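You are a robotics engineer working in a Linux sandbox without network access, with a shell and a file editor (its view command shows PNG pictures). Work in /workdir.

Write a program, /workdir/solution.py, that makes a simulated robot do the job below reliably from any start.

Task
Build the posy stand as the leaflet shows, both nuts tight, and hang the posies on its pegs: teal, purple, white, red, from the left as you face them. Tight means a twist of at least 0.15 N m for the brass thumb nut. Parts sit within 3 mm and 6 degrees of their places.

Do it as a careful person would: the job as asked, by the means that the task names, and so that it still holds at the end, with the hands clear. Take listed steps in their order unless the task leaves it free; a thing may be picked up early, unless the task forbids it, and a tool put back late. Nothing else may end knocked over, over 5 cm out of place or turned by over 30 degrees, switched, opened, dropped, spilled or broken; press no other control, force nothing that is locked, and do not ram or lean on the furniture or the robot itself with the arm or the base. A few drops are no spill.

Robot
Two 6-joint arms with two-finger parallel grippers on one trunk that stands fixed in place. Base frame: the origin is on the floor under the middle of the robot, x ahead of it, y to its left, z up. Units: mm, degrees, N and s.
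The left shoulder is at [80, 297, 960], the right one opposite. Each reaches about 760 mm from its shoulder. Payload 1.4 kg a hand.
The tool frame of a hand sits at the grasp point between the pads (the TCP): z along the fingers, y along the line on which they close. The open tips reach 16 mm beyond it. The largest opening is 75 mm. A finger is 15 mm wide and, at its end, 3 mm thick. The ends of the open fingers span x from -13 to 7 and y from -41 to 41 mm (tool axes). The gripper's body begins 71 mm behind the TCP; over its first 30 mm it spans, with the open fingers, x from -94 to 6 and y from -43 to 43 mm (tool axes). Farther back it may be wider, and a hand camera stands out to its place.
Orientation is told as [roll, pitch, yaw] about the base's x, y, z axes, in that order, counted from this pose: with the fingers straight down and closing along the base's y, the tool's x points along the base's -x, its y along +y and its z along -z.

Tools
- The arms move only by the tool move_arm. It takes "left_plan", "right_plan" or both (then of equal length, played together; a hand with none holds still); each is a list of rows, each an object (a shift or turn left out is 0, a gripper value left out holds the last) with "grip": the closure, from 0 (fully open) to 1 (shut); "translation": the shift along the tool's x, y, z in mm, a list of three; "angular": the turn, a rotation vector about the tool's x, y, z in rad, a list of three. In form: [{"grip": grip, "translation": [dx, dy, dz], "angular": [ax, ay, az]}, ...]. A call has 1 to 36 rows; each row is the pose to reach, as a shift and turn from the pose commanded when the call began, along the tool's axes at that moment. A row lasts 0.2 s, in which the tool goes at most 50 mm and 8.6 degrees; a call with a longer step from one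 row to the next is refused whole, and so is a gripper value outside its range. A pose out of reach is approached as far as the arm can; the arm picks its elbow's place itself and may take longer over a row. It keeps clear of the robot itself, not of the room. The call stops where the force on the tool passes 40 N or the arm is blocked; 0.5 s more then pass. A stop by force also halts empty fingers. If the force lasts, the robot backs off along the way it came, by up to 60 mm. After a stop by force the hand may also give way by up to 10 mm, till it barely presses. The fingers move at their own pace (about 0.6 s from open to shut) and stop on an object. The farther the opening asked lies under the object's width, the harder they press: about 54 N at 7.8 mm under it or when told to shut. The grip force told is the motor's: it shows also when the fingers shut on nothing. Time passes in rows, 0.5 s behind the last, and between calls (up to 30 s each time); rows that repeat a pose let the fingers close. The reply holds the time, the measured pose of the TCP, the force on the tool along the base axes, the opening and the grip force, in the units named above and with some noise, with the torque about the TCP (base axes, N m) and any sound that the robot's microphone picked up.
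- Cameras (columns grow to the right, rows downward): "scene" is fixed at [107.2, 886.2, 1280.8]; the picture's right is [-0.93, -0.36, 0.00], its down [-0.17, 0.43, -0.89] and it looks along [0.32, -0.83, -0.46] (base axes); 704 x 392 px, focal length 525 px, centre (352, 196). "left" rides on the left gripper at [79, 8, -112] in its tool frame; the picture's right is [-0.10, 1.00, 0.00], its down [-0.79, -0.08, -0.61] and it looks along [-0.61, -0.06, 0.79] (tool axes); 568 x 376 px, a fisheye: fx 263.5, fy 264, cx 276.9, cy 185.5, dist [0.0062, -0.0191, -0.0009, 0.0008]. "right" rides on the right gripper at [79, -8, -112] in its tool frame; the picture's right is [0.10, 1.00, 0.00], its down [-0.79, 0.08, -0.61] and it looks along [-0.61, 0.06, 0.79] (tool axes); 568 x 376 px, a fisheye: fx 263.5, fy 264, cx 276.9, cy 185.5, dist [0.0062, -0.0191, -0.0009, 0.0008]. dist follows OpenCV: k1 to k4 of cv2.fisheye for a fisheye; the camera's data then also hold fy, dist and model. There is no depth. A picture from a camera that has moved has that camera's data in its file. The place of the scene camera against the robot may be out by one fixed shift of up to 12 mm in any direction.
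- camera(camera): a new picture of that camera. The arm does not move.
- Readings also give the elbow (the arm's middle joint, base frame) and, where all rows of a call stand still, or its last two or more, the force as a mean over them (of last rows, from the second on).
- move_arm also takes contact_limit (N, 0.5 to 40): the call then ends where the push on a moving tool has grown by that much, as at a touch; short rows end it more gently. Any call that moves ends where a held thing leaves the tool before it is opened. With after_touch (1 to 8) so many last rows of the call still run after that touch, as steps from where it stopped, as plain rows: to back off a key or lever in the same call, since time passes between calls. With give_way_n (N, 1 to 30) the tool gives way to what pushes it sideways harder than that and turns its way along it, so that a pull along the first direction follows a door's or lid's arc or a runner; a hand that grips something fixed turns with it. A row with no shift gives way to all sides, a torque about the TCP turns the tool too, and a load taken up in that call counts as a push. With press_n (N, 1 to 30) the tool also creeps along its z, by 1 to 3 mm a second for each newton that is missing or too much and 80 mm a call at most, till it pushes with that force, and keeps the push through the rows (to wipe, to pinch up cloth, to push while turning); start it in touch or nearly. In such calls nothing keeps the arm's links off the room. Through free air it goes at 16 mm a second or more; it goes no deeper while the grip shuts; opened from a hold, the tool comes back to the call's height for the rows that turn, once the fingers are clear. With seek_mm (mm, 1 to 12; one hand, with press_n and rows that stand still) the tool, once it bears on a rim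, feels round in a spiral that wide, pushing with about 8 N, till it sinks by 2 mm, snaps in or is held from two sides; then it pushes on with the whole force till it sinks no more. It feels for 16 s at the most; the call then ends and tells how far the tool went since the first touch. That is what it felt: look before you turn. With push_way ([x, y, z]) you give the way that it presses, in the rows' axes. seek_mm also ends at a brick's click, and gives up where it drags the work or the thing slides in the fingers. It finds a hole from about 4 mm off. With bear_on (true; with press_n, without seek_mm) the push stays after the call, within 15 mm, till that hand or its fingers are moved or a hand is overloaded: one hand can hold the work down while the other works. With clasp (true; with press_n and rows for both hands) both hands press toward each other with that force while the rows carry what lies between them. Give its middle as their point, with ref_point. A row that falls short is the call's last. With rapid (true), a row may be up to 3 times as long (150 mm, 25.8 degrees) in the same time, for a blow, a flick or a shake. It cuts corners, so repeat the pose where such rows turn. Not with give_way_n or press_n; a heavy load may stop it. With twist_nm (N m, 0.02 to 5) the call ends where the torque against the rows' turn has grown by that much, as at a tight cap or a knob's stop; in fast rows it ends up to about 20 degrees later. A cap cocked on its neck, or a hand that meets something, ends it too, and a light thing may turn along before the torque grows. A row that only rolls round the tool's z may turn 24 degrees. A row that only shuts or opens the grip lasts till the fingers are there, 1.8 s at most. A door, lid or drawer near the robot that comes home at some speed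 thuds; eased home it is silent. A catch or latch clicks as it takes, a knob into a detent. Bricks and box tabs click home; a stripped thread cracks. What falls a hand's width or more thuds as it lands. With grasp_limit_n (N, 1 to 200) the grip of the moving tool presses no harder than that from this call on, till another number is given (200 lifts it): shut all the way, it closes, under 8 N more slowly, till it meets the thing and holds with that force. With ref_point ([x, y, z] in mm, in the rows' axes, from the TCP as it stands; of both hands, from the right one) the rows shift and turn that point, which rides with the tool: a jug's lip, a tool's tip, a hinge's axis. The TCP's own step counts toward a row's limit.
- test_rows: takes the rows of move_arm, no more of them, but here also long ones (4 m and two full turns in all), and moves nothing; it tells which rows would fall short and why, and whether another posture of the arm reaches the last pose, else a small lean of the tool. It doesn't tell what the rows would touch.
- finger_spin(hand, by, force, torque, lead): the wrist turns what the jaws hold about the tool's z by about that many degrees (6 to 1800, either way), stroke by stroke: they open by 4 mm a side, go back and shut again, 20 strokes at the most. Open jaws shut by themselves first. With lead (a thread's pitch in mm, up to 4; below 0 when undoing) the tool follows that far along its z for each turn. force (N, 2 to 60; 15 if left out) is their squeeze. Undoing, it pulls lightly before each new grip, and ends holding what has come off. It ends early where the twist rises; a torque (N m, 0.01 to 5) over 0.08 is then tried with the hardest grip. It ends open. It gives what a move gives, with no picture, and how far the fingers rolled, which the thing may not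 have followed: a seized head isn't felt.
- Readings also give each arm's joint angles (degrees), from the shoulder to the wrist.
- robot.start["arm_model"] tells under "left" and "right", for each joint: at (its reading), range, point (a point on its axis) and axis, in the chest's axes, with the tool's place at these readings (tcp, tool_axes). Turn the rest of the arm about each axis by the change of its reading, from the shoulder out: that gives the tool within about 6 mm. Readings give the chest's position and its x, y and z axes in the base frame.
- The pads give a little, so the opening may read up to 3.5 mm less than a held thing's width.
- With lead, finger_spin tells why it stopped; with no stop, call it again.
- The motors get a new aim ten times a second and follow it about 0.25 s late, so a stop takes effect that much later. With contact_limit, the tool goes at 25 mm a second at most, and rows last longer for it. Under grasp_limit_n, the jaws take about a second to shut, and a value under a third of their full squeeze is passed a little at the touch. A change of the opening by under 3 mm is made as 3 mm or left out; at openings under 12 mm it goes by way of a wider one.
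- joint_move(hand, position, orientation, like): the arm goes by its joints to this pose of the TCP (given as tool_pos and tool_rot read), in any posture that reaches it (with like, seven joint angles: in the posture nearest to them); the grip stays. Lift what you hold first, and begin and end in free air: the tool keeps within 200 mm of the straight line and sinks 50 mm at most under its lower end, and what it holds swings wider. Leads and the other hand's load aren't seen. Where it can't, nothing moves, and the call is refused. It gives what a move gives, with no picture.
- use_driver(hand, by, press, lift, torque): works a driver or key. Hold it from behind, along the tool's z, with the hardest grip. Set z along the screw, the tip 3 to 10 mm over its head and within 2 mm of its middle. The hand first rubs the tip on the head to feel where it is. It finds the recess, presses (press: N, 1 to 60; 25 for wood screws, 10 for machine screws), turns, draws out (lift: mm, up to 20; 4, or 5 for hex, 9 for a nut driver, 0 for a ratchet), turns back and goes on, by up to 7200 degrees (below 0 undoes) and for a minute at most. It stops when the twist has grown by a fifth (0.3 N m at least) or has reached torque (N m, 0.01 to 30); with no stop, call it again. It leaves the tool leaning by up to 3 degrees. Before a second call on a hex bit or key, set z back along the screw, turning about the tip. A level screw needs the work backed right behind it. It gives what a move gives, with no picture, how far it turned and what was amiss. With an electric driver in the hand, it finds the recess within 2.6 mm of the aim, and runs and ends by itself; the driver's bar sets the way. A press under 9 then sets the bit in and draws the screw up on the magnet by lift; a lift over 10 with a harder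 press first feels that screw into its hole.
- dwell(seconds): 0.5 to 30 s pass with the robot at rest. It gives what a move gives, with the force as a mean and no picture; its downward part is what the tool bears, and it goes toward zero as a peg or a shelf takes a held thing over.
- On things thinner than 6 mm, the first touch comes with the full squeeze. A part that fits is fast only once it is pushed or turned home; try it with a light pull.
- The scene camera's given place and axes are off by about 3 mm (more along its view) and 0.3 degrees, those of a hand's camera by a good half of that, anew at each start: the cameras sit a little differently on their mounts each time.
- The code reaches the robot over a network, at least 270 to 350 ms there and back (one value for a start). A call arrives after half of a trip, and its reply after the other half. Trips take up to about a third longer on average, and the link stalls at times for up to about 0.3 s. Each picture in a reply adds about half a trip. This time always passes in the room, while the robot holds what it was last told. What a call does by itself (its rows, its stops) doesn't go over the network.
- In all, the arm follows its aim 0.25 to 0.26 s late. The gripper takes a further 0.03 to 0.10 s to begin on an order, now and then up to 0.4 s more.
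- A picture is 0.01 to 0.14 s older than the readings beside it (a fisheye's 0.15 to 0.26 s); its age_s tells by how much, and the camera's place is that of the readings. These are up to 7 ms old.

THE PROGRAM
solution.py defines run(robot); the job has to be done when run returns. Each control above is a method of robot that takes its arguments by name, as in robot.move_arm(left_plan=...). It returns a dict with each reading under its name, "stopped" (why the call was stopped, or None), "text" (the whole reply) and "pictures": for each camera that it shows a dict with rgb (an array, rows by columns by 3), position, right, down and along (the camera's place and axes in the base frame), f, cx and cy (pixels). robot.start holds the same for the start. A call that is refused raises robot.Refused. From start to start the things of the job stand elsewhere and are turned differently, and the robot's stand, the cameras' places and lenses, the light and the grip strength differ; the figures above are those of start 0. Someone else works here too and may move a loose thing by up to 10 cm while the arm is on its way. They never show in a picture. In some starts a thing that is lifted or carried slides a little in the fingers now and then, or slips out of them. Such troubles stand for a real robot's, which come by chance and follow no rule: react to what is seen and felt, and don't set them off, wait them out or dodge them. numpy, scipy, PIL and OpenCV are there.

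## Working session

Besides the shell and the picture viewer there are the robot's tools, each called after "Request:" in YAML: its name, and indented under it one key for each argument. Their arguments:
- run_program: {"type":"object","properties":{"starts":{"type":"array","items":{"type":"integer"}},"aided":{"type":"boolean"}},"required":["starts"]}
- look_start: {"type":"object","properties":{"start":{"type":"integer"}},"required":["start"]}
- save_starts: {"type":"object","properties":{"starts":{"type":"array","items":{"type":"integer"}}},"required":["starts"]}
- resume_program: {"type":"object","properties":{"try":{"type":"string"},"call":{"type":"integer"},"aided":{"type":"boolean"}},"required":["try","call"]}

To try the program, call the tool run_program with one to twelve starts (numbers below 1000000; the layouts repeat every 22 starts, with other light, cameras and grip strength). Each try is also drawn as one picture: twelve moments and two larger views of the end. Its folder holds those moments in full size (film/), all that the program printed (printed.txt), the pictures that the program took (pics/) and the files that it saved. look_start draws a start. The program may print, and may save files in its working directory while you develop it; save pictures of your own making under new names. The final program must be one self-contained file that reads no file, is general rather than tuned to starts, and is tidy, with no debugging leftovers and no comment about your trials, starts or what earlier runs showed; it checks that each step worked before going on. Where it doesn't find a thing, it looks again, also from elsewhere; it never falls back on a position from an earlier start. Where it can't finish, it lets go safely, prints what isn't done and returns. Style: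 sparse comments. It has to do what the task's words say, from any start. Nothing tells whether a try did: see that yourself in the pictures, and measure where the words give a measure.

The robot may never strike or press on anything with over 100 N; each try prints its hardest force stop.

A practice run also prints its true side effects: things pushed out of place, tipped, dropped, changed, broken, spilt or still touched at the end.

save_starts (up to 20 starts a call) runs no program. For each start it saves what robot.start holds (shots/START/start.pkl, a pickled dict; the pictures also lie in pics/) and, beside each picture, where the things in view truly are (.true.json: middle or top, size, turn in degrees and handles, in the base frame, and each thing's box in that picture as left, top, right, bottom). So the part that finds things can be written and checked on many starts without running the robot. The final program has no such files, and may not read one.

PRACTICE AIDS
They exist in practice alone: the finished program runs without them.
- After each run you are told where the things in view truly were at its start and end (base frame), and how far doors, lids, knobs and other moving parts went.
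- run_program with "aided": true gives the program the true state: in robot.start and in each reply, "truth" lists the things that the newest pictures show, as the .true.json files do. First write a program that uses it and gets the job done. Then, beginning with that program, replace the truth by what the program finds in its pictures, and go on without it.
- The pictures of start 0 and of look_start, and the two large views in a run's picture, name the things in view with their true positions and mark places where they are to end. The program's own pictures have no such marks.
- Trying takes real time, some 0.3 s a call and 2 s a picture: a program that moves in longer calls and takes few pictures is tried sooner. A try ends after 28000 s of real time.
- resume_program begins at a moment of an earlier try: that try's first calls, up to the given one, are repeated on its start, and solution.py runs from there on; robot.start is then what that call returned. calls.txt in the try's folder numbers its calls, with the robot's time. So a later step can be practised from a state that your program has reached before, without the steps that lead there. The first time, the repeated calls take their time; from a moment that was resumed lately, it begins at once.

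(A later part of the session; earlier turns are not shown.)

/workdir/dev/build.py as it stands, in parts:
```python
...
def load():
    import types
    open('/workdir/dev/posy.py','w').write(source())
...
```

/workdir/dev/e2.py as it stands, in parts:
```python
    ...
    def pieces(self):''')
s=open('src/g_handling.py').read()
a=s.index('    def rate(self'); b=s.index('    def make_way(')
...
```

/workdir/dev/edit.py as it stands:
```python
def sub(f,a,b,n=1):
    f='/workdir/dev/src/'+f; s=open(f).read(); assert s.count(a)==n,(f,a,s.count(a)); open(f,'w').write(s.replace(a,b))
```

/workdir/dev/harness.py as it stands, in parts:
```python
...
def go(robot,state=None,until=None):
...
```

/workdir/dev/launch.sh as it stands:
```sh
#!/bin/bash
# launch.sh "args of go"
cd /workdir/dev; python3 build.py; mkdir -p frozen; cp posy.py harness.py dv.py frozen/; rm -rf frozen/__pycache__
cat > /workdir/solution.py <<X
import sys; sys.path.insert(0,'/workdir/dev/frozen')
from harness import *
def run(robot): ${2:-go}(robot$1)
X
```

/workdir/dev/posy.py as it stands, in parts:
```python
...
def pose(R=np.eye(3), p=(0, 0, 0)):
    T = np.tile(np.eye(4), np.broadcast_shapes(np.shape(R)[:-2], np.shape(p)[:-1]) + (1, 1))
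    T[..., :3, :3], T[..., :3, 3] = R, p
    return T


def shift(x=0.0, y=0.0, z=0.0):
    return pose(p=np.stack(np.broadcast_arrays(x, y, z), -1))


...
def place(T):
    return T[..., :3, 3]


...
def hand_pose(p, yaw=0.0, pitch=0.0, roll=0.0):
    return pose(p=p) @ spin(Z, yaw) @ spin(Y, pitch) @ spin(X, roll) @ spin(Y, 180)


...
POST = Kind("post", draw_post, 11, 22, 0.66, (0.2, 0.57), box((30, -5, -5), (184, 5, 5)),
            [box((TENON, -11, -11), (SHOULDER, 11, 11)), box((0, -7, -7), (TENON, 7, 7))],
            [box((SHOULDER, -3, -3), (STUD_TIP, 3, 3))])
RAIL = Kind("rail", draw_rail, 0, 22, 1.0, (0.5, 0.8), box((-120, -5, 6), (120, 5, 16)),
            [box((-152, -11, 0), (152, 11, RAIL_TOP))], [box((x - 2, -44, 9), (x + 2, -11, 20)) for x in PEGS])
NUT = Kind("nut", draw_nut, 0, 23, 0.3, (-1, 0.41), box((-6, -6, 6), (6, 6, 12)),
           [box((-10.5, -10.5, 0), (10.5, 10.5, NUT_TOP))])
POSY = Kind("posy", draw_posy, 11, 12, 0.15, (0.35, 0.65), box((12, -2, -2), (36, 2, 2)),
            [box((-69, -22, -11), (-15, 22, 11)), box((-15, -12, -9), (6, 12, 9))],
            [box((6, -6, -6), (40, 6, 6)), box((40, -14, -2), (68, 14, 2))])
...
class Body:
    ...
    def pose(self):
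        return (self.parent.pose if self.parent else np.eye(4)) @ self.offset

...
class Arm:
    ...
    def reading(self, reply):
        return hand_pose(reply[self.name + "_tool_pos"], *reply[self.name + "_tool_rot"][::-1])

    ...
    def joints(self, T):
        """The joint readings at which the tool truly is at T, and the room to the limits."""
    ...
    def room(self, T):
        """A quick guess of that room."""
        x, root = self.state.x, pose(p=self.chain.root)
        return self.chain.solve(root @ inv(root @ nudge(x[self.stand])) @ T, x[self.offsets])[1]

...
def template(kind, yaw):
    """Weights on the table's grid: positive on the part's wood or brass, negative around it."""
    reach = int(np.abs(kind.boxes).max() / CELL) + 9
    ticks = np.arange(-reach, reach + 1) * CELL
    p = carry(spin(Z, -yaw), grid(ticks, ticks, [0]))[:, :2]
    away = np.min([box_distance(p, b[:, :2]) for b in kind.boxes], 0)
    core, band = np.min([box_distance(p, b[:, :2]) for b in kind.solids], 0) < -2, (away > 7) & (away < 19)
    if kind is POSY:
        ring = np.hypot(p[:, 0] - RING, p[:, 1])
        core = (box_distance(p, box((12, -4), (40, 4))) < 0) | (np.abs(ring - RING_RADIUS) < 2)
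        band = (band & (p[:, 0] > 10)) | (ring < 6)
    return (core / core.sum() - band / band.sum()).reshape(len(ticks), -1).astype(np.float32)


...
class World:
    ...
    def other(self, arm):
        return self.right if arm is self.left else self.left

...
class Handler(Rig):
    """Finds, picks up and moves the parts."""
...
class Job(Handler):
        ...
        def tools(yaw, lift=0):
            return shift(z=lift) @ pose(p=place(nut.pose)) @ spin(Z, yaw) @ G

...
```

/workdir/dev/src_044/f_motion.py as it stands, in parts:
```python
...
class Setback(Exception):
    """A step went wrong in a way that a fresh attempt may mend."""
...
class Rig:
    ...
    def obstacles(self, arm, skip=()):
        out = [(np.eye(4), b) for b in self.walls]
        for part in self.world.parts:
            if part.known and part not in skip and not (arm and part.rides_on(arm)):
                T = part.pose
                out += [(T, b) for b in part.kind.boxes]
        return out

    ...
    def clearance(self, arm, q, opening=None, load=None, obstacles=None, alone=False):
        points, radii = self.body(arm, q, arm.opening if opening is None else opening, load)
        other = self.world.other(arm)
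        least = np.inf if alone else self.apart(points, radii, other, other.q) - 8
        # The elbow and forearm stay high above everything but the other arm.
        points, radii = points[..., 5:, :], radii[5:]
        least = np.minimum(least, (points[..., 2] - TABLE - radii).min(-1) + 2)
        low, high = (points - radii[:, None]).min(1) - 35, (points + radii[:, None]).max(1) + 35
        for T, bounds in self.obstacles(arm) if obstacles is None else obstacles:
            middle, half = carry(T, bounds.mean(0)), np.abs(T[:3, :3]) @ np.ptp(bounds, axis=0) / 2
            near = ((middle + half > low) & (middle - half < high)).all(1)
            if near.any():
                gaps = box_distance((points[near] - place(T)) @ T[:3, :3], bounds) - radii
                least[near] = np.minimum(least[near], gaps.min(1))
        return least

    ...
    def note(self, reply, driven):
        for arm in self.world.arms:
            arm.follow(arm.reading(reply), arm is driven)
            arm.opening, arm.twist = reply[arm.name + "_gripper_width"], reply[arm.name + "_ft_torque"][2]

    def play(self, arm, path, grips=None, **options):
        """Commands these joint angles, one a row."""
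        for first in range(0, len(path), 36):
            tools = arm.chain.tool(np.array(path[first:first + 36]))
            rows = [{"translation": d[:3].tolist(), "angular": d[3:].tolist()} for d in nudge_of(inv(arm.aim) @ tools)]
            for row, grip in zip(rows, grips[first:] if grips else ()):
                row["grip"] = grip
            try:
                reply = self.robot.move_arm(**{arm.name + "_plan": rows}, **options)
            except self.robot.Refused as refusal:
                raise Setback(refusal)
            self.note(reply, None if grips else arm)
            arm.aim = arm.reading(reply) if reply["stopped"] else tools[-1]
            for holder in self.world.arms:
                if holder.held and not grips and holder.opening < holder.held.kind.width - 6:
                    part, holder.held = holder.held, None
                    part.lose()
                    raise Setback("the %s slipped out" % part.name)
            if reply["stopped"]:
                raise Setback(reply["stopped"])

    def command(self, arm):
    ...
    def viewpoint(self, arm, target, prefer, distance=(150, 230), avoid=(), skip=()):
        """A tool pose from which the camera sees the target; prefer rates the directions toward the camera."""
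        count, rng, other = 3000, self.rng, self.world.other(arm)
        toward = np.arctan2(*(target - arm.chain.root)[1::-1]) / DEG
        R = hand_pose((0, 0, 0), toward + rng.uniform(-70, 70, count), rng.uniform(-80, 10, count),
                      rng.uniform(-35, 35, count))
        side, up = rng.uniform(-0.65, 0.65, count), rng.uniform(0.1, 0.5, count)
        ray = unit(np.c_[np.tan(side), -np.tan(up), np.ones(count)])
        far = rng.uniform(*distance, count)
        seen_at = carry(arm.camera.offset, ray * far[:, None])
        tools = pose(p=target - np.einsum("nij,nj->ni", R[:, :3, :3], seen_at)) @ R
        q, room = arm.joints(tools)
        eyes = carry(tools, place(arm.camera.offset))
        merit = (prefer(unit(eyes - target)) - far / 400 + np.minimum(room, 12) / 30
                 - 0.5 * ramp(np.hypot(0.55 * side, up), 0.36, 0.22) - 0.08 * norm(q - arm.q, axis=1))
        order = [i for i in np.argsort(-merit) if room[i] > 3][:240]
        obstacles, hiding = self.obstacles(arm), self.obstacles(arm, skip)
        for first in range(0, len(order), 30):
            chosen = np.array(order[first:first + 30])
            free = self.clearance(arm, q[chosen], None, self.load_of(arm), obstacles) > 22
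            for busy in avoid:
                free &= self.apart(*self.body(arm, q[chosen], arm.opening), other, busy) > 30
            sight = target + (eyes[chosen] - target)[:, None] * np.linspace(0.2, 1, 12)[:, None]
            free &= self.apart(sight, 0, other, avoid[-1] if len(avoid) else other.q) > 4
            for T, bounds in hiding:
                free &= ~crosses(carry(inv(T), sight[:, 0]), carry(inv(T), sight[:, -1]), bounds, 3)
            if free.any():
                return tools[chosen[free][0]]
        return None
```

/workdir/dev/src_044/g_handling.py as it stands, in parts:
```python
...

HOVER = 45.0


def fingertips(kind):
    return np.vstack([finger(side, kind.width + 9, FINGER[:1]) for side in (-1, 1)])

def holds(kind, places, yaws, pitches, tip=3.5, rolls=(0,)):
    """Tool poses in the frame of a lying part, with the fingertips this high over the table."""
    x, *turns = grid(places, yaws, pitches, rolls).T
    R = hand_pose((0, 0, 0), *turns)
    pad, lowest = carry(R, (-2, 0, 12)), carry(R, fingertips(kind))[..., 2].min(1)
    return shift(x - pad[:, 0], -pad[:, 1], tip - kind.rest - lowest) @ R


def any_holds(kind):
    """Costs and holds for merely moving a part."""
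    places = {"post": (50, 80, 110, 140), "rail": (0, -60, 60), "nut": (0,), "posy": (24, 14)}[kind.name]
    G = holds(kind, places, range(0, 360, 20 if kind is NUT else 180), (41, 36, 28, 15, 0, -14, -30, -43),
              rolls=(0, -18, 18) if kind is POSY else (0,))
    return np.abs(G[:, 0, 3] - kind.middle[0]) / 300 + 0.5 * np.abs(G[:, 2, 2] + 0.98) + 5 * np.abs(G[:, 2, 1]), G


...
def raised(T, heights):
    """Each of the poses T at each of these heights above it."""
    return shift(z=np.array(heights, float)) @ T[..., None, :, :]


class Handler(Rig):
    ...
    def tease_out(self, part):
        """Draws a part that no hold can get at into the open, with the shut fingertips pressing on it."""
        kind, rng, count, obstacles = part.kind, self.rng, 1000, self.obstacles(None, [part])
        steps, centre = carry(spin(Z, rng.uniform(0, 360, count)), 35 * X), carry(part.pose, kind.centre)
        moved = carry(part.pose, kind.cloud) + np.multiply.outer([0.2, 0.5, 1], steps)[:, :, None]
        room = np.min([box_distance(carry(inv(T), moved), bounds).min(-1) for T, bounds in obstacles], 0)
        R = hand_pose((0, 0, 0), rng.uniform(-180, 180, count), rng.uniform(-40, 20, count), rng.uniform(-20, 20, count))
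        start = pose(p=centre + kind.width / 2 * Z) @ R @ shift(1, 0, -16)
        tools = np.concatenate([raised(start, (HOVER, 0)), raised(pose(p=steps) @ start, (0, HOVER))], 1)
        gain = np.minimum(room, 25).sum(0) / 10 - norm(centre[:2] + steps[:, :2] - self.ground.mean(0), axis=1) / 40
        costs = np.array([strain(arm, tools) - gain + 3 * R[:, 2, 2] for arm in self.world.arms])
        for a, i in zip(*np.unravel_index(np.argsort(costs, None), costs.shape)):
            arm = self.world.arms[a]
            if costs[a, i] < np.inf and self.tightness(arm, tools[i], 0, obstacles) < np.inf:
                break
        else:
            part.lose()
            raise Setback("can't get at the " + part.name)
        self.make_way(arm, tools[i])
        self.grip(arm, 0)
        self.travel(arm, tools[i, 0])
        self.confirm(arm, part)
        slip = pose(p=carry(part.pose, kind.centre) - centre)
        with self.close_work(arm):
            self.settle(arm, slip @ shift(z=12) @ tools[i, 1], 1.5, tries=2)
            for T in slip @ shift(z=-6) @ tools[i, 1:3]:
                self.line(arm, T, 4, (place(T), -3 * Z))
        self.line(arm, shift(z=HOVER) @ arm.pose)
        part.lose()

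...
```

```bash
cd /workdir/runs; cat 048*/printed.txt | cut -c1-900 | head -40
```

```text
{'stopped': None, 'text': 'right hand would fall short: row 30, 31, 32, 33, 34, 35, 36 (row 30: the arm would meet the other arm; short by 3.0 mm and 1.0 degrees; no clear posture reaches the last pose from here; it does with the tool turned by [0.0, 10.0, 11.0] degrees about the base axes)', 'right hand would fall short': 'row 30, 31, 32, 33, 34, 35, 36 (row 30: the arm would meet the other arm; short by 3.0 mm and 1.0 degrees; no clear posture reaches the last pose from here; it does with the tool turned by [0.0, 10.0, 11.0] degrees about the base axes)', 'pictures': {}}
{'stopped': None, 't': 881.9, 'right_tool_pos': [340.9, 117.9, 1043.3], 'right_tool_rot': [37.8, -59.2, -27.1], 'right_contact_force': [0.2, -1.1, 0.3], 'right_ft_torque': [-0.01, 0.0, 0.0], 'right_gripper_width': 0.0, 'right_grasp_force': 45.2, 'right_joint angles': [67.3, 14.9, 0.0, 94.1, 16.8, 136.4, 47.7], 'right_elbow': [94.0, -219.0, 1214.9], 'right hand out of reach, approached as far as the arm can': 'row 31 (row 31: the arm would meet the other arm; short by 15.0 mm and 3.0 degrees)', "right joints allow a turn about the tool's z of": [70.0, 0.0], 'chest position': [0.1, 0.1, 959.8], 'chest axes': [[1.0, 0.0, 0.0], [0.0, 1.0, 0.0], [0.0, 0.0, 1.0]], 'pictures': {}}
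t: 883.0
left_tool_pos: [436.4, 54.2, 985.3]
left_tool_rot: [-4.0, -34.0, -83.6]
left_contact_force: [-0.6, -0.7, -1.5]
left_ft_torque: [-0.04, 0.0, 0.04]
left_gripper_width: 21.4
left_grasp_force: 58.9
left_joint angles: [26.3, 30.7, 0.0, 65.9, 67.0, 59.5, -54.0]
left_elbow: [199.0, 231.1, 1186.9]
right_tool_pos: [341.3, 117.7, 1043.5]
right_tool_rot: [37.8, -59.2, -27.1]
right_contact_force: [0.2, -0.1, 0.3]
right_ft_torque: [0.01, 0.0, 0.0]
right_gripper_width: 0.0
right_grasp_force: 45.5
right_joint angles: [67.3, 14.9, 0.0, 94.1, 16.8, 136.3, 47.7]
right_elbow: [94.0, -219.0, 1214.9]
chest position: [0.1, 0.1, 959.8]
chest axes: [[1.0, 0.0, 0.0], [0.0, 1.0, 0.0], [0.0, 0.0, 1.0]]
lag [ 0.02  0.2  -0.35 -0.04  0.53 -0.15]
lag [ 0.11  0.01  0.09  0.08 -0.15  0.09]
stopped in row 1 (right hand): the force on the tool changed by as much as was asked; the commanded pose now lies on the row's line, as far along as the tool got
```

```bash
cd /workdir/dev; export OMP_NUM_THREADS=1 OPENBLAS_NUM_THREADS=1; cp -r src src_048
python3 - <<'E'
from edit import sub
sub('src/f_motion.py','''            self.note(reply, None if grips else arm)
            arm.aim = arm.reading(reply) if reply["stopped"] else tools[-1]
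''','''            self.note(reply, None if grips else arm)
            trouble = reply["stopped"] or self.fell_short(arm, reply)
            arm.aim = arm.reading(reply) if trouble else tools[-1]
''')
sub('src/f_motion.py','''            if reply["stopped"]:
                raise Setback(reply["stopped"])
''','''            if trouble:
                raise Setback(trouble)

    def fell_short(self, arm, reply):
        """Tells of a row that wasn't reached, and then makes the measured pose the commanded one."""
        if "out of reach" not in reply["text"]:
            return None
        with suppress(self.robot.Refused):
            self.robot.joint_move(hand=arm.name, position=reply[arm.name + "_tool_pos"],
                                  orientation=reply[arm.name + "_tool_rot"], like=reply[arm.name + "_joint angles"])
        return "the %s arm fell short" % arm.name
''')
sub('src/f_motion.py','other, other.q) - 8','other, other.q) - 14')
sub('src/f_motion.py','other, busy) > 30','other, busy) > 36')
sub('src/g_handling.py','''    places = {"post": (50, 80, 110, 140), "rail": (0, -60, 60), "nut": (0,), "posy": (24, 14)}[kind.name]
    G = holds(kind, places, range(0, 360, 20 if kind is NUT else 180), (41, 36, 28, 15, 0, -14, -30, -43),
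              rolls=(0, -18, 18) if kind is POSY else (0,))
''','''    if kind is POSY:
        G = np.vstack([holds(kind, *hold, rolls=(0, -18, 18)) for hold in STEM_HOLDS])
    else:
        G = holds(kind, {POST: (50, 80, 110, 140), RAIL: (0, -60, 60), NUT: 0}[kind],
                  range(0, 360, 20 if kind is NUT else 180), (41, 36, 28, 15, 0, -14, -30, -43))
''')
sub('src/g_handling.py','''HOVER = 45.0
''','''HOVER = 45.0
# Place, yaw and pitch of the holds on a posy's stem that keep the fingers off its leaves and its ring.
STEM_HOLDS = ((14, 0, 36), (19, 0, 28), (22, 0, 15), (23, 0, 0), (25, 0, -14), (27, 0, -30), (29, 0, -43),
              (31, 180, 15), (28, 180, 0), (25, 180, -14), (23, 180, -30), (22, 180, -43))
''')
E
python3 build.py; cat s1.py; cat /workdir/runs/045_start261/printed.txt | tail -20; cat looks.py
```

```text
from dv import *
import sys,glob
n,job,_=pickle.load(open(f'/workdir/runs/{sys.argv[1]}.pkl','rb'))
for p in job.world.parts: print(p.name,p.known,p.parent and p.parent.name,carry(p.pose,p.kind.middle).round(1),round(yaw_of(p.pose),1))
print(job.ground)
[686 2083] SETBACK in tease_out : can't get at the teal
Setback: can't get at the teal
[696 2114]    teal known [ 650. -201.  756.] yaw -4 tilt 1 | true ([711.0, -200.0, 751.0], -94.0, 90)
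[705 2136]    teal known [ 656. -203.  751.] yaw -3 tilt 0 | true ([711.0, -200.0, 751.0], -94.0, 90)
[708 2143]    teal sure [ 656. -203.  752.] yaw -3 tilt 1 | true ([711.0, -200.0, 751.0], -94.0, 90)
[708 2143] SETBACK in tease_out : can't get at the teal
Setback: can't get at the teal
[720 2188]    teal known [ 654. -205.  756.] yaw -2 tilt 2 | true ([711.0, -200.0, 751.0], -94.0, 90)
[723 2195]    teal sure [ 656. -204.  753.] yaw -3 tilt 1 | true ([711.0, -200.0, 751.0], -94.0, 90)
[723 2195] SETBACK in tease_out : can't get at the teal
Setback: can't get at the teal
[734 2234]    teal known [ 657. -204.  751.] yaw -3 tilt 2 | true ([711.0, -200.0, 751.0], -94.0, 90)
[740 2250]    teal sure [ 656. -204.  752.] yaw -3 tilt 2 | true ([711.0, -200.0, 751.0], -94.0, 90)
[740 2250] SETBACK in tease_out : can't get at the teal
Setback: can't get at the teal
[756 2303]    teal known [ 659. -203.  752.] yaw -4 tilt 4 | true ([711.0, -200.0, 751.0], -94.0, 90)
[759 2312]    teal sure [ 657. -203.  752.] yaw -3 tilt 2 | true ([711.0, -200.0, 751.0], -94.0, 90)
[759 2312] SETBACK in tease_out : can't get at the teal
[759 2312] FAILED dev limit ["the teal isn't on the stand", "the purple isn't on the stand", "the white isn't on the stand", "the red isn't on the stand"]
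[760 2322] END cpu 198
# python3 looks.py RUN "n1 n2:part:zoom ..." cols
from dv import *
import sys
from sheet import sheet
def load(run,n):
    before,name,pic,png=pickle.load(open(f'/workdir/runs/{run}/looks/{n}.pkl','rb')); pic['rgb']=cv2.imdecode(png,1)
    w=pickle.loads(before); arm=getattr(w,name)
    for a in w.arms:
        if not hasattr(a,'backlash'): a.backlash=a.state.add(a.BACKLASH)
    for p in w.parts:
        for k,v in dict(astray=False,misses=0,sure=p.known,searches=0,seen_from=None,lay_as=np.eye(4)).items(): vars(p).setdefault(k,v)
    return w,arm,pic
if __name__=='__main__':
    ims=[]
    for a in sys.argv[2].split():
        n,*z=a.split(':'); w,arm,pic=load(sys.argv[1],n); v=w.view(arm,pic); seen=w.observe(v,arm)
        if z:
            x,y,sc=map(int,z[:3]); im=overlay(w,arm,v,pic['rgb'],sc) if len(z)<4 else cv2.resize(pic['rgb'][:,:,::-1],None,fx=sc,fy=sc,interpolation=cv2.INTER_CUBIC)
            im=np.pad(im,((400,400),(500,500),(0,0)))[y*sc+400-282:y*sc+400+282,x*sc+500-426:x*sc+500+426].copy()
        else: im=overlay(w,arm,v,pic['rgb'],1.5)
        cv2.putText(im,n+arm.name[0],(5,20),0,0.7,(0,255,255),2); ims.append(im)
    sheet(ims,int(sys.argv[3]) if len(sys.argv)>3 else 2,'/workdir/view/a.png')Traceback (most recent call last):
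  File "<stdin>", line 2, in <module>
  File "/workdir/dev/edit.py", line 2, in sub
    f='/workdir/dev/src/'+f; s=open(f).read(); assert s.count(a)==n,(f,a,s.count(a)); open(f,'w').write(s.replace(a,b))
                               ~~~~^^^
FileNotFoundError: [Errno 2] No such file or directory: '/workdir/dev/src/src/f_motion.py'
```

```bash
cd /workdir/dev; export OMP_NUM_THREADS=1 OPENBLAS_NUM_THREADS=1
python3 - <<'E'
from edit import sub
sub('f_motion.py','''            self.note(reply, None if grips else arm)
            arm.aim = arm.reading(reply) if reply["stopped"] else tools[-1]
''','''            self.note(reply, None if grips else arm)
            trouble = reply["stopped"] or self.fell_short(arm, reply)
            arm.aim = arm.reading(reply) if trouble else tools[-1]
''')
sub('f_motion.py','''            if reply["stopped"]:
                raise Setback(reply["stopped"])
''','''            if trouble:
                raise Setback(trouble)

    def fell_short(self, arm, reply):
        """Tells of a row that wasn't reached, and then makes the measured pose the commanded one."""
        if "out of reach" not in reply["text"]:
            return None
        with suppress(self.robot.Refused):
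            self.robot.joint_move(hand=arm.name, position=reply[arm.name + "_tool_pos"],
                                  orientation=reply[arm.name + "_tool_rot"], like=reply[arm.name + "_joint angles"])
        return "the %s arm fell short" % arm.name
''')
sub('f_motion.py','other, other.q) - 8','other, other.q) - 14')
sub('f_motion.py','other, busy) > 30','other, busy) > 36')
sub('g_handling.py','''    places = {"post": (50, 80, 110, 140), "rail": (0, -60, 60), "nut": (0,), "posy": (24, 14)}[kind.name]
    G = holds(kind, places, range(0, 360, 20 if kind is NUT else 180), (41, 36, 28, 15, 0, -14, -30, -43),
              rolls=(0, -18, 18) if kind is POSY else (0,))
''','''    if kind is POSY:
        G = np.vstack([holds(kind, *hold, rolls=(0, -18, 18)) for hold in STEM_HOLDS])
    else:
        G = holds(kind, {POST: (50, 80, 110, 140), RAIL: (0, -60, 60), NUT: 0}[kind],
                  range(0, 360, 20 if kind is NUT else 180), (41, 36, 28, 15, 0, -14, -30, -43))
''')
sub('g_handling.py','''HOVER = 45.0
''','''HOVER = 45.0
# Place, yaw and pitch of the holds on a posy's stem that keep the fingers off its leaves and its ring.
STEM_HOLDS = ((14, 0, 36), (19, 0, 28), (22, 0, 15), (23, 0, 0), (25, 0, -14), (27, 0, -30), (29, 0, -43),
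              (31, 180, 15), (28, 180, 0), (25, 180, -14), (23, 180, -30), (22, 180, -43))
''')
E
python3 build.py; python3 s1.py 045_start261/state_686
cat > g1.py <<'E'
from dv import *
import sys
n,job,_=pickle.load(open(f'/workdir/runs/{sys.argv[1]}.pkl','rb'))
part=job.world.posies[0]; print(job.walls, place(part.pose))
ob=job.obstacles(None,[part])
c,Gs=any_holds(POSY)
for arm in job.world.arms:
  for h,G in zip([(h,r) for h in STEM_HOLDS for r in (0,-18,18)],Gs):
    T=raised(part.pose@G,(0,20,HOVER)); room=arm.room(T).min()
    if room>-5:
        q,r=arm.joints(T); print(arm.name,h,room.round(1),r.round(1),job.clearance(arm,q,21,None,ob,True).round(1),job.clearance(arm,q,21,None,ob[:2]+ob[3:],True).round(1))
E
python3 g1.py 045_start261/state_686
```

```text
base True None [458.5  68.2 753.2] -91.5
rail True base [458.5  71.8 952.4] -91.2
post True base [454.9 -66.6 853.9] 110.4
post True base [462.  203.5 853.5] 82.3
teal True None [ 656.2 -203.1  750.3] -2.8
purple True None [ 328.3 -233.5  751.1] 17.5
white True None [ 258.4 -125.1  751.3] -4.2
red True None [ 513.2 -119.8  750.7] -0.4
nut True post [454.8 -66.6 970.3] -2.5
nut True post [462.3 203.8 970. ] -91.8
[[ 218.3  -267.18]
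 [ 685.45  493.73]]
[array([[-300., -700.,    0.],
       [ 158.,  700.,  893.]]), array([[-300., -700.,    0.],
       [ 125.,  700., 1300.]]), array([[ 755.45, -227.97,  800.  ],
       [1200.  , 1200.  , 1020.  ]])] [ 698.17 -205.18  750.66]
```

View /workdir/runs/045_start261/film.png

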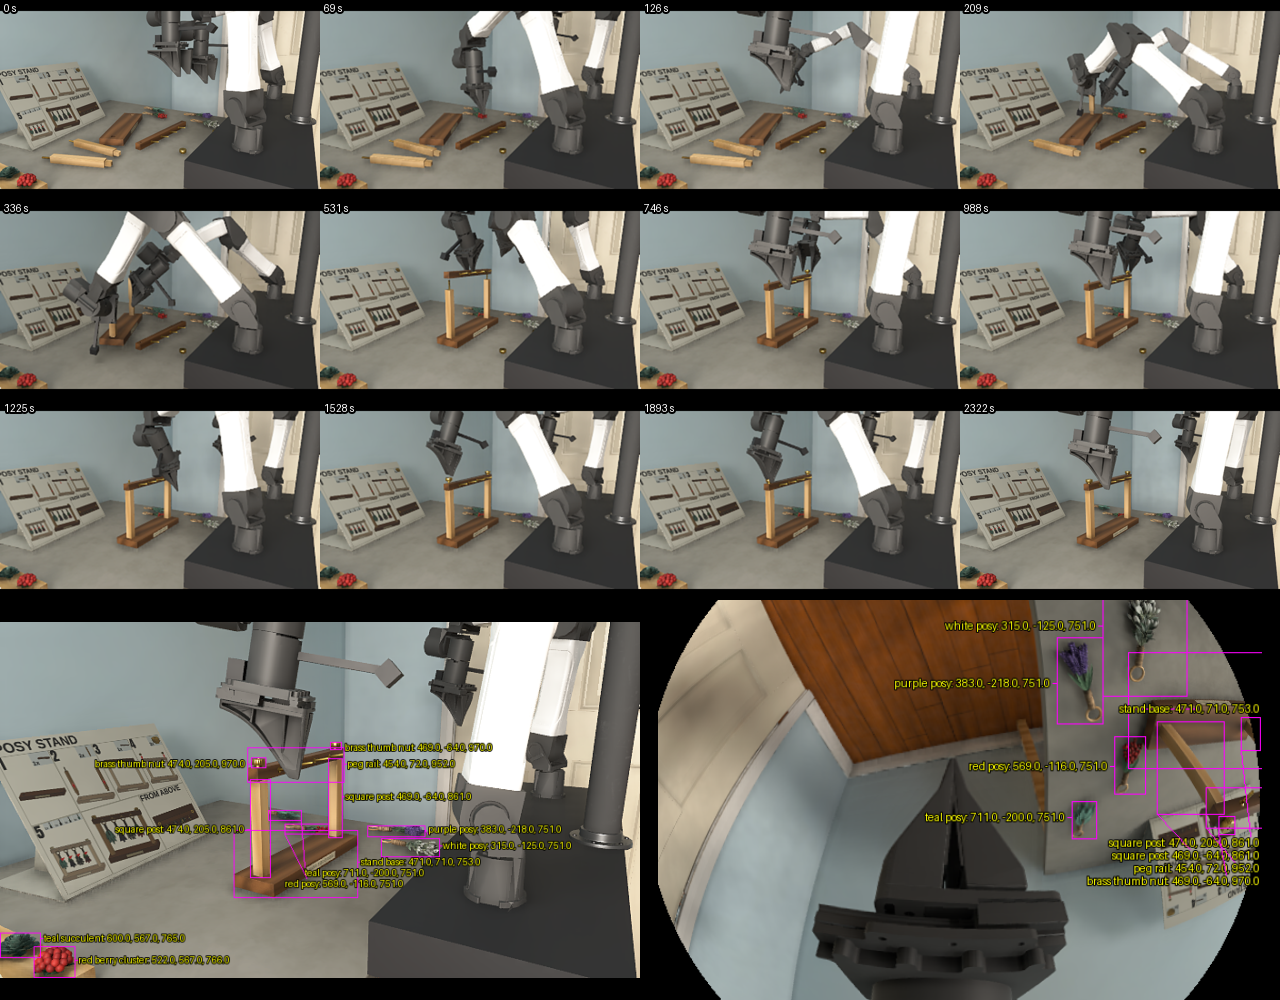

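```bash
cd /workdir/runs; grep -h "SETBACK" 035*/printed.txt 042*/printed.txt 045*/printed.txt | sed 's/^\[[0-9 ]*\] //' | sort | uniq -c | sort -rn | head -30; cd ../dev; export OMP_NUM_THREADS=1 OPENBLAS_NUM_THREADS=1
cat > g2.py <<'E'
from dv import *
n,job,_=pickle.load(open(f'/workdir/runs/045_start261/state_686.pkl','rb'))
arm=job.world.right
for pitch in (0,-15,-30,-40,-43,-46,-50,-55):
    xs=np.arange(500,800,2.)
    T=hand_pose(np.c_[xs,0*xs-300,0*xs+750],0,pitch)@shift(1,0,-16)
    r=arm.room(T); rh=arm.room(shift(z=45)@T)
    q,_=arm.joints(T[:1]); print(pitch,[xs[r>k].max(initial=0)-60 for k in (0,3.5,8)],[xs[rh>k].max(initial=0)-60 for k in (0,3.5,8)], job.clearance(arm,q,0,None,[],True))
E
python3 g2.py
cat > g3.py <<'E'
import glob,json,os,numpy as np
for run in sorted(glob.glob('/workdir/runs/0[34][25]_start*')):
    last={}; log=open(run+'/log.txt').read().split('\n') if os.path.exists(run+'/log.txt') else []
    picks=[(int(l[1:].split()[0]),l.split('> pick')[1]) for l in log if '> pick' in l or 0]
    drags=[int(l[1:].split()[0]) for l in log if '> drag' in l]
    for n in sorted(int(os.path.basename(f)[:-5]) for f in glob.glob(run+'/looks/*.json')):
        for t in json.load(open(f'{run}/looks/{n}.json')):
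            nm=t['name']; c=np.array(t['centre'])
            if 'posy' in nm or 'rail' in nm or 'base' in nm:
                if nm in last and 15<np.linalg.norm(c-last[nm][1])<110 and abs(c[2]-last[nm][1][2])<2 and c[2]<760:
                    key=nm.split()[0] if 'posy' in nm else nm.split()[-1]
                    if not any(last[nm][0]-8<=k<=n-6 and key in w for k,w in picks) and not('base' in nm and any(last[nm][0]-12<=k<=n for k in drags)):
                        print(os.path.basename(run),nm,last[nm],n,c,[p for p in picks if p[0]<=n][-1:])
                last[nm]=(n,c)
E
python3 g3.py
```

```text
     25 SETBACK in start_nut : can't get at the nut
     21 SETBACK in hang : can't get at the purple
     10 SETBACK in confirm : the post isn't where it was
      5 SETBACK in tease_out : can't get at the teal
      5 SETBACK in bring_base : no way to bring the base within reach
      4 SETBACK in pick : the rail slipped out
      3 SETBACK in pick : the post slipped out
      3 SETBACK in insert : the post won't go into its place
      3 SETBACK in confirm : the teal isn't where it was
      2 SETBACK in put_down : the teal slipped out
      2 SETBACK in put_down : the rail slipped out
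      2 SETBACK in put_down : the post slipped out
      2 SETBACK in plant_post : the post slipped out
      2 SETBACK in pick : missed the teal
      2 SETBACK in hang : the purple slipped out
      2 SETBACK in hang : can't get a good hold on the teal
      1 SETBACK in start_nut : the nut slipped out
      1 SETBACK in press_home : the post sticks on its way home
      1 SETBACK in pick : the purple slipped out
      1 SETBACK in pick : the nut slipped out
      1 SETBACK in pick : stopped in row 1 (right hand): the force on the tool passed its limit at 40 N (the readings are from after the stop); the commanded pose is now the measured one
      1 SETBACK in pick : missed the red
      1 SETBACK in inspect : the base isn't where it was
      1 SETBACK in inspect : stopped in row 36 (left hand): the arm was blocked (hand on something outside); the commanded pose is now the measured one
      1 SETBACK in hang : the teal slipped out
      1 SETBACK in expect : the post isn't in its place
      1 SETBACK in confirm : the white isn't where it was
      1 SETBACK in confirm : the rail isn't where it was
      1 SETBACK in confirm : the nut isn't where it was
      1 SETBACK in check_hold : the base isn't where it was
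0 [np.float64(474.0), np.float64(466.0), np.float64(458.0)] [np.float64(468.0), np.float64(460.0), np.float64(452.0)] [12.]
-15 [np.float64(542.0), np.float64(534.0), np.float64(526.0)] [np.float64(536.0), np.float64(528.0), np.float64(518.0)] [10.19]
-30 [np.float64(608.0), np.float64(602.0), np.float64(592.0)] [np.float64(604.0), np.float64(596.0), np.float64(588.0)] [8.5]
-40 [np.float64(650.0), np.float64(644.0), np.float64(634.0)] [np.float64(648.0), np.float64(640.0), np.float64(632.0)] [7.5]
-43 [np.float64(662.0), np.float64(656.0), np.float64(646.0)] [np.float64(660.0), np.float64(652.0), np.float64(644.0)] [7.23]
-46 [np.float64(674.0), np.float64(666.0), np.float64(658.0)] [np.float64(672.0), np.float64(664.0), np.float64(656.0)] [6.96]
-50 [np.float64(688.0), np.float64(680.0), np.float64(672.0)] [np.float64(686.0), np.float64(680.0), np.float64(670.0)] [6.64]
-55 [np.float64(704.0), np.float64(696.0), np.float64(688.0)] [np.float64(704.0), np.float64(698.0), np.float64(688.0)] [-3.13]
035_start234 peg rail (462, array([401., 301., 751.])) 465 [452. 280. 751.] [(462, ' left rail')]
042_start247 red posy (231, array([ 454., -220.,  751.])) 238 [ 446. -253.  751.] [(138, ' left post')]
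042_start247 peg rail (250, array([331., -49., 752.])) 254 [ 336. -144.  752.] [(138, ' left post')]
042_start247 teal posy (250, array([ 454., -310.,  751.])) 254 [ 428. -352.  751.] [(138, ' left post')]
042_start247 white posy (250, array([ 276., -236.,  751.])) 254 [ 269. -269.  751.] [(138, ' left post')]
042_start247 red posy (250, array([ 446., -253.,  751.])) 254 [ 428. -302.  751.] [(138, ' left post')]
042_start247 red posy (262, array([ 427., -307.,  751.])) 266 [ 412. -306.  751.] [(138, ' left post')]
042_start247 teal posy (266, array([ 417., -359.,  751.])) 270 [ 346. -360.  751.] [(138, ' left post')]
042_start247 red posy (266, array([ 412., -306.,  751.])) 270 [ 382. -275.  751.] [(138, ' left post')]
042_start247 stand base (294, array([ 457., -227.,  757.])) 298 [ 443. -207.  756.] [(138, ' left post')]
042_start247 teal posy (294, array([ 346., -359.,  751.])) 298 [ 318. -358.  751.] [(138, ' left post')]
042_start247 white posy (294, array([ 269., -269.,  751.])) 298 [ 245. -261.  751.] [(138, ' left post')]
042_start247 red posy (294, array([ 380., -273.,  750.])) 298 [ 360. -246.  751.] [(138, ' left post')]
042_start251 teal posy (494, array([ 461., -209.,  751.])) 497 [ 511. -178.  751.] [(494, ' right teal')]
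045_start261 teal posy (645, array([ 617., -196.,  751.])) 648 [ 711. -200.  751.] [(645, ' right teal')]
045_start266 white posy (627, array([ 301., -245.,  751.])) 631 [ 339. -291.  751.] [(627, ' right purple')]
045_start269 teal posy (124, array([ 454., -310.,  751.])) 128 [ 401. -305.  751.] []
045_start269 stand base (782, array([463.,  -5., 753.])) 792 [428.   7. 753.] [(778, ' right white')]
045_start269 stand base (795, array([428.,   7., 753.])) 798 [435.  24. 753.] [(778, ' right white')]
```

```bash
cd /workdir/dev; export OMP_NUM_THREADS=1 OPENBLAS_NUM_THREADS=1
python3 - <<'E'
from edit import sub
sub('g_handling.py','''        R = hand_pose((0, 0, 0), rng.uniform(-180, 180, count), rng.uniform(-40, 20, count), rng.uniform(-20, 20, count))
        start = pose(p=centre + kind.width / 2 * Z) @ R @ shift(1, 0, -16)
''','''        R = hand_pose((0, 0, 0), *rng.uniform((-180, -50, -20), (180, 20, 20), (count, 3)).T)
        along = 0.7 * rng.uniform(*kind.solids[0][:, 0], count) + 0.3 * kind.middle[0] - kind.centre[0]
        along *= rng.random(count) < 0.5
        start = pose(p=centre + np.outer(along, part.pose[:3, 0]) + kind.width / 2 * Z) @ R @ shift(1, 0, -16)
''')
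sub('g_handling.py','''- gain + 3 * R[:, 2, 2] for arm''','''- gain + 3 * R[:, 2, 2] + np.abs(along) / 30 for arm''')
sub('g_handling.py','''kind, rng, count, obstacles = part.kind, self.rng, 1000, self''','''kind, rng, count, obstacles = part.kind, self.rng, 3000, self''')
sub('g_handling.py','''(29, 0, -43),
              (31''','''(29, 0, -43), (30, 0, -49),
              (31''')
sub('g_handling.py','''(22, 180, -43))''','''(22, 180, -43), (21, 180, -49))''')
sub('g_handling.py','''-30, -43))
    return''','''-30, -43, -49))
    return''')
E
python3 build.py; python3 g1.py 045_start261/state_686; ./launch.sh ",'045_start261/state_686'"
```

```text
[array([[-300., -700.,    0.],
       [ 158.,  700.,  893.]]), array([[-300., -700.,    0.],
       [ 125.,  700., 1300.]]), array([[ 755.45, -227.97,  800.  ],
       [1200.  , 1200.  , 1020.  ]])] [ 698.17 -205.18  750.66]
right ((30, 0, -49), 0) 2.9 [3.7 3.8 3.2] [ 5.3 17.7 17.7] [ 5.3 25.3 50.3]
right ((30, 0, -49), 18) 5.3 [5.9 6.  5.6] [ 5.5 18.4 18. ] [ 5.5 25.5 50.5]
```

Request:
resume_program:
  try: "045_start261"
  call: 686
  aided: true

```text
start 261: the program ran to its end; ended at 2678 s after 196 calls; force stops 0; side effects: none; picture: runs/049_start261/film.png
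truly, at the start (base frame, mm): stand base middle [584.0, 104.0, 753.0], turned -68.0 degrees; square post middle [559.0, 309.0, 751.0], turned -88.0 degrees; square post middle [532.0, 407.0, 751.0], turned -70.0 degrees; peg rail middle [390.0, 84.0, 751.0], turned -97.0 degrees; teal posy middle [617.0, -196.0, 751.0], turned -97.0 degrees; purple posy middle [383.0, -218.0, 751.0], turned -73.0 degrees; white posy middle [315.0, -125.0, 751.0], turned -95.0 degrees; red posy middle [569.0, -116.0, 751.0], turned -91.0 degrees; brass thumb nut middle [280.0, 180.0, 747.0], turned 57.0 degrees; brass thumb nut middle [239.0, -44.0, 747.0], turned 54.0 degrees
truly, at the end (base frame, mm): stand base middle [471.0, 71.0, 753.0], turned -91.0 degrees; square post middle [474.0, 205.0, 861.0], turned 176.0 degrees; square post middle [469.0, -64.0, 861.0], turned 177.0 degrees; peg rail middle [454.0, 72.0, 952.0], turned -91.0 degrees; teal posy middle [445.0, 162.0, 894.0], turned -91.0 degrees; purple posy middle [449.0, 102.0, 893.0], turned -90.0 degrees; white posy middle [453.0, 42.0, 892.0], turned -84.0 degrees; red posy middle [443.0, -18.0, 894.0], turned -95.0 degrees; brass thumb nut middle [474.0, 205.0, 970.0], turned 135.0 degrees; brass thumb nut middle [469.0, -64.0, 970.0], turned -44.0 degrees; red berry cluster middle [522.0, 567.0, 766.0], turned 169.0 degrees; cream rose middle [522.0, 643.0, 766.0], turned 132.0 degrees; teal succulent middle [600.0, 567.0, 765.0], turned -117.0 degrees
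[723 2222]    teal known [330. 213. 751.] yaw 46 tilt 1 | true ([369.0, 244.0, 751.0], -45.0, 90)
[726 2230]    teal sure [330. 212. 749.] yaw 46 tilt 2 | true ([369.0, 244.0, 751.0], -45.0, 90)
[795 2430]    white known [ 273. -221.  763.] yaw -4 tilt 5 | true ([331.0, -221.0, 751.0], -95.0, 90)
[798 2437]    white sure [ 274. -221.  750.] yaw -4 tilt 1 | true ([331.0, -221.0, 751.0], -95.0, 90)
[840 2559]    red known [ 287. -218.  750.] yaw 1 tilt 0 | true ([342.0, -214.0, 751.0], -89.0, 90)
[843 2567]    red sure [ 286. -217.  753.] yaw 1 tilt 1 | true ([342.0, -214.0, 751.0], -89.0, 90)
[881 2672] DONE
[882 2678] END cpu 56
```

```bash
cd /workdir/dev; grep -n "^\[[0-9 ]*\] >\|STEP" /workdir/runs/049_start261/log.txt | cut -d: -f2- | head -60
```

```text
[686 2083] > review
[686 2083] > expect rail post post nut nut
[686 2083] > inspect
[690 2098] > inspect
[694 2114] STEP hang teal -90.0
[694 2114] > hang teal -90.0
[694 2114] > free_up teal
[694 2114] > pick right teal
[698 2140] > confirm right teal
[706 2160] > put_down right
[709 2186] > check_hold right
[715 2196] > free_up teal
[715 2196] > inspect
[720 2215] > inspect
[723 2222] > inspect
[726 2230] > pick left teal
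[728 2240] > confirm left teal
[736 2265] > watch left 25
[738 2273] > check_hold left right
[740 2273] > align left 2.0
[747 2292] > expect left teal
[748 2292] STEP hang purple -30.0
[748 2292] > hang purple -30.0
[748 2292] > free_up purple
[748 2292] > pick right purple
[750 2304] > confirm right purple
[760 2340] > watch right 25
[762 2347] > check_hold right left
[764 2347] > align right 2.0
[772 2369] > expect right purple
[773 2369] STEP hang white 30.0
[773 2369] > hang white 30.0
[773 2369] > free_up white
[773 2369] > pick right white
[776 2386] > confirm right white
[784 2406] > put_down right
[785 2408] > check_hold right
[791 2419] > free_up white
[791 2419] > inspect
[795 2430] > inspect
[798 2437] > pick right white
[800 2445] > confirm right white
[808 2472] > watch right 25
[810 2480] > check_hold right left
[812 2480] > align right 2.0
[819 2499] > expect right white
[820 2499] STEP hang red 90.0
[820 2499] > hang red 90.0
[820 2499] > free_up red
[820 2499] > pick right red
[824 2522] > confirm right red
[830 2536] > put_down right
[831 2543] > check_hold right
[837 2554] > free_up red
[837 2554] > inspect
[840 2559] > inspect
[843 2567] > pick right red
[845 2576] > confirm right red
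[853 2602] > watch right 25
[855 2610] > check_hold right left
```

```bash
cd /workdir/dev; cat >> harness.py <<'E'

def tease(robot,state):
    posy.STEM_HOLDS=tuple(h for h in posy.STEM_HOLDS if h[2]>-35)
    t=posy.Handler.tease_out
    def pick(self,arm,part,G): raise Until
    posy.Handler.pick=pick
    go(robot,state)
E
./launch.sh ",'045_start261/state_686'" tease
```

```text
(no output)
```

Request:
resume_program:
  try: "045_start261"
  call: 686
  aided: true

```text
start 261: the program ran to its end; ended at 2460 s after 122 calls; force stops 0; side effects: none; picture: runs/050_start261/film.png
truly, at the start (base frame, mm): stand base middle [584.0, 104.0, 753.0], turned -68.0 degrees; square post middle [559.0, 309.0, 751.0], turned -88.0 degrees; square post middle [532.0, 407.0, 751.0], turned -70.0 degrees; peg rail middle [390.0, 84.0, 751.0], turned -97.0 degrees; teal posy middle [617.0, -196.0, 751.0], turned -97.0 degrees; purple posy middle [383.0, -218.0, 751.0], turned -73.0 degrees; white posy middle [315.0, -125.0, 751.0], turned -95.0 degrees; red posy middle [569.0, -116.0, 751.0], turned -91.0 degrees; brass thumb nut middle [280.0, 180.0, 747.0], turned 57.0 degrees; brass thumb nut middle [239.0, -44.0, 747.0], turned 54.0 degrees
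truly, at the end (base frame, mm): stand base middle [471.0, 71.0, 753.0], turned -91.0 degrees; square post middle [474.0, 205.0, 861.0], turned 176.0 degrees; square post middle [469.0, -64.0, 861.0], turned 177.0 degrees; peg rail middle [454.0, 72.0, 952.0], turned -91.0 degrees; teal posy middle [632.0, -202.0, 751.0], turned -95.0 degrees; purple posy middle [383.0, -218.0, 751.0], turned -73.0 degrees; white posy middle [315.0, -125.0, 751.0], turned -95.0 degrees; red posy middle [569.0, -116.0, 751.0], turned -91.0 degrees; brass thumb nut middle [474.0, 205.0, 970.0], turned 135.0 degrees; brass thumb nut middle [469.0, -64.0, 970.0], turned -44.0 degrees; red berry cluster middle [522.0, 567.0, 766.0], turned 169.0 degrees; cream rose middle [522.0, 643.0, 766.0], turned 132.0 degrees; teal succulent middle [600.0, 567.0, 765.0], turned -117.0 degrees
[724 2213]    teal known [ 664. -205.  751.] yaw -4 tilt 4 | true ([710.0, -200.0, 751.0], -94.0, 90)
[727 2221]    teal sure [ 655. -204.  752.] yaw -3 tilt 1 | true ([710.0, -200.0, 751.0], -94.0, 90)
[756 2297]    teal known [ 634. -197.  751.] yaw -6 tilt 0 | true ([689.0, -195.0, 751.0], -97.0, 90)
[759 2306]    teal sure [ 635. -196.  750.] yaw -6 tilt 0 | true ([689.0, -195.0, 751.0], -97.0, 90)
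[773 2353]    teal known [ 615. -192.  754.] yaw 8 tilt 0 | true ([672.0, -181.0, 751.0], -83.0, 90)
[779 2370]    teal sure [ 617. -192.  752.] yaw 8 tilt 1 | true ([672.0, -181.0, 751.0], -83.0, 90)
[792 2412]    teal known [ 599. -197.  751.] yaw 7 tilt 2 | true ([650.0, -187.0, 751.0], -84.0, 90)
[795 2418]    teal sure [ 596. -197.  750.] yaw 7 tilt 1 | true ([650.0, -187.0, 751.0], -84.0, 90)
[805 2451]    teal known [ 574. -208.  759.] yaw -2 tilt 3 | true ([632.0, -202.0, 751.0], -95.0, 90)
[808 2459]    teal sure [ 576. -204.  752.] yaw -4 tilt 0 | true ([632.0, -202.0, 751.0], -95.0, 90)
[808 2459] END cpu 70
```

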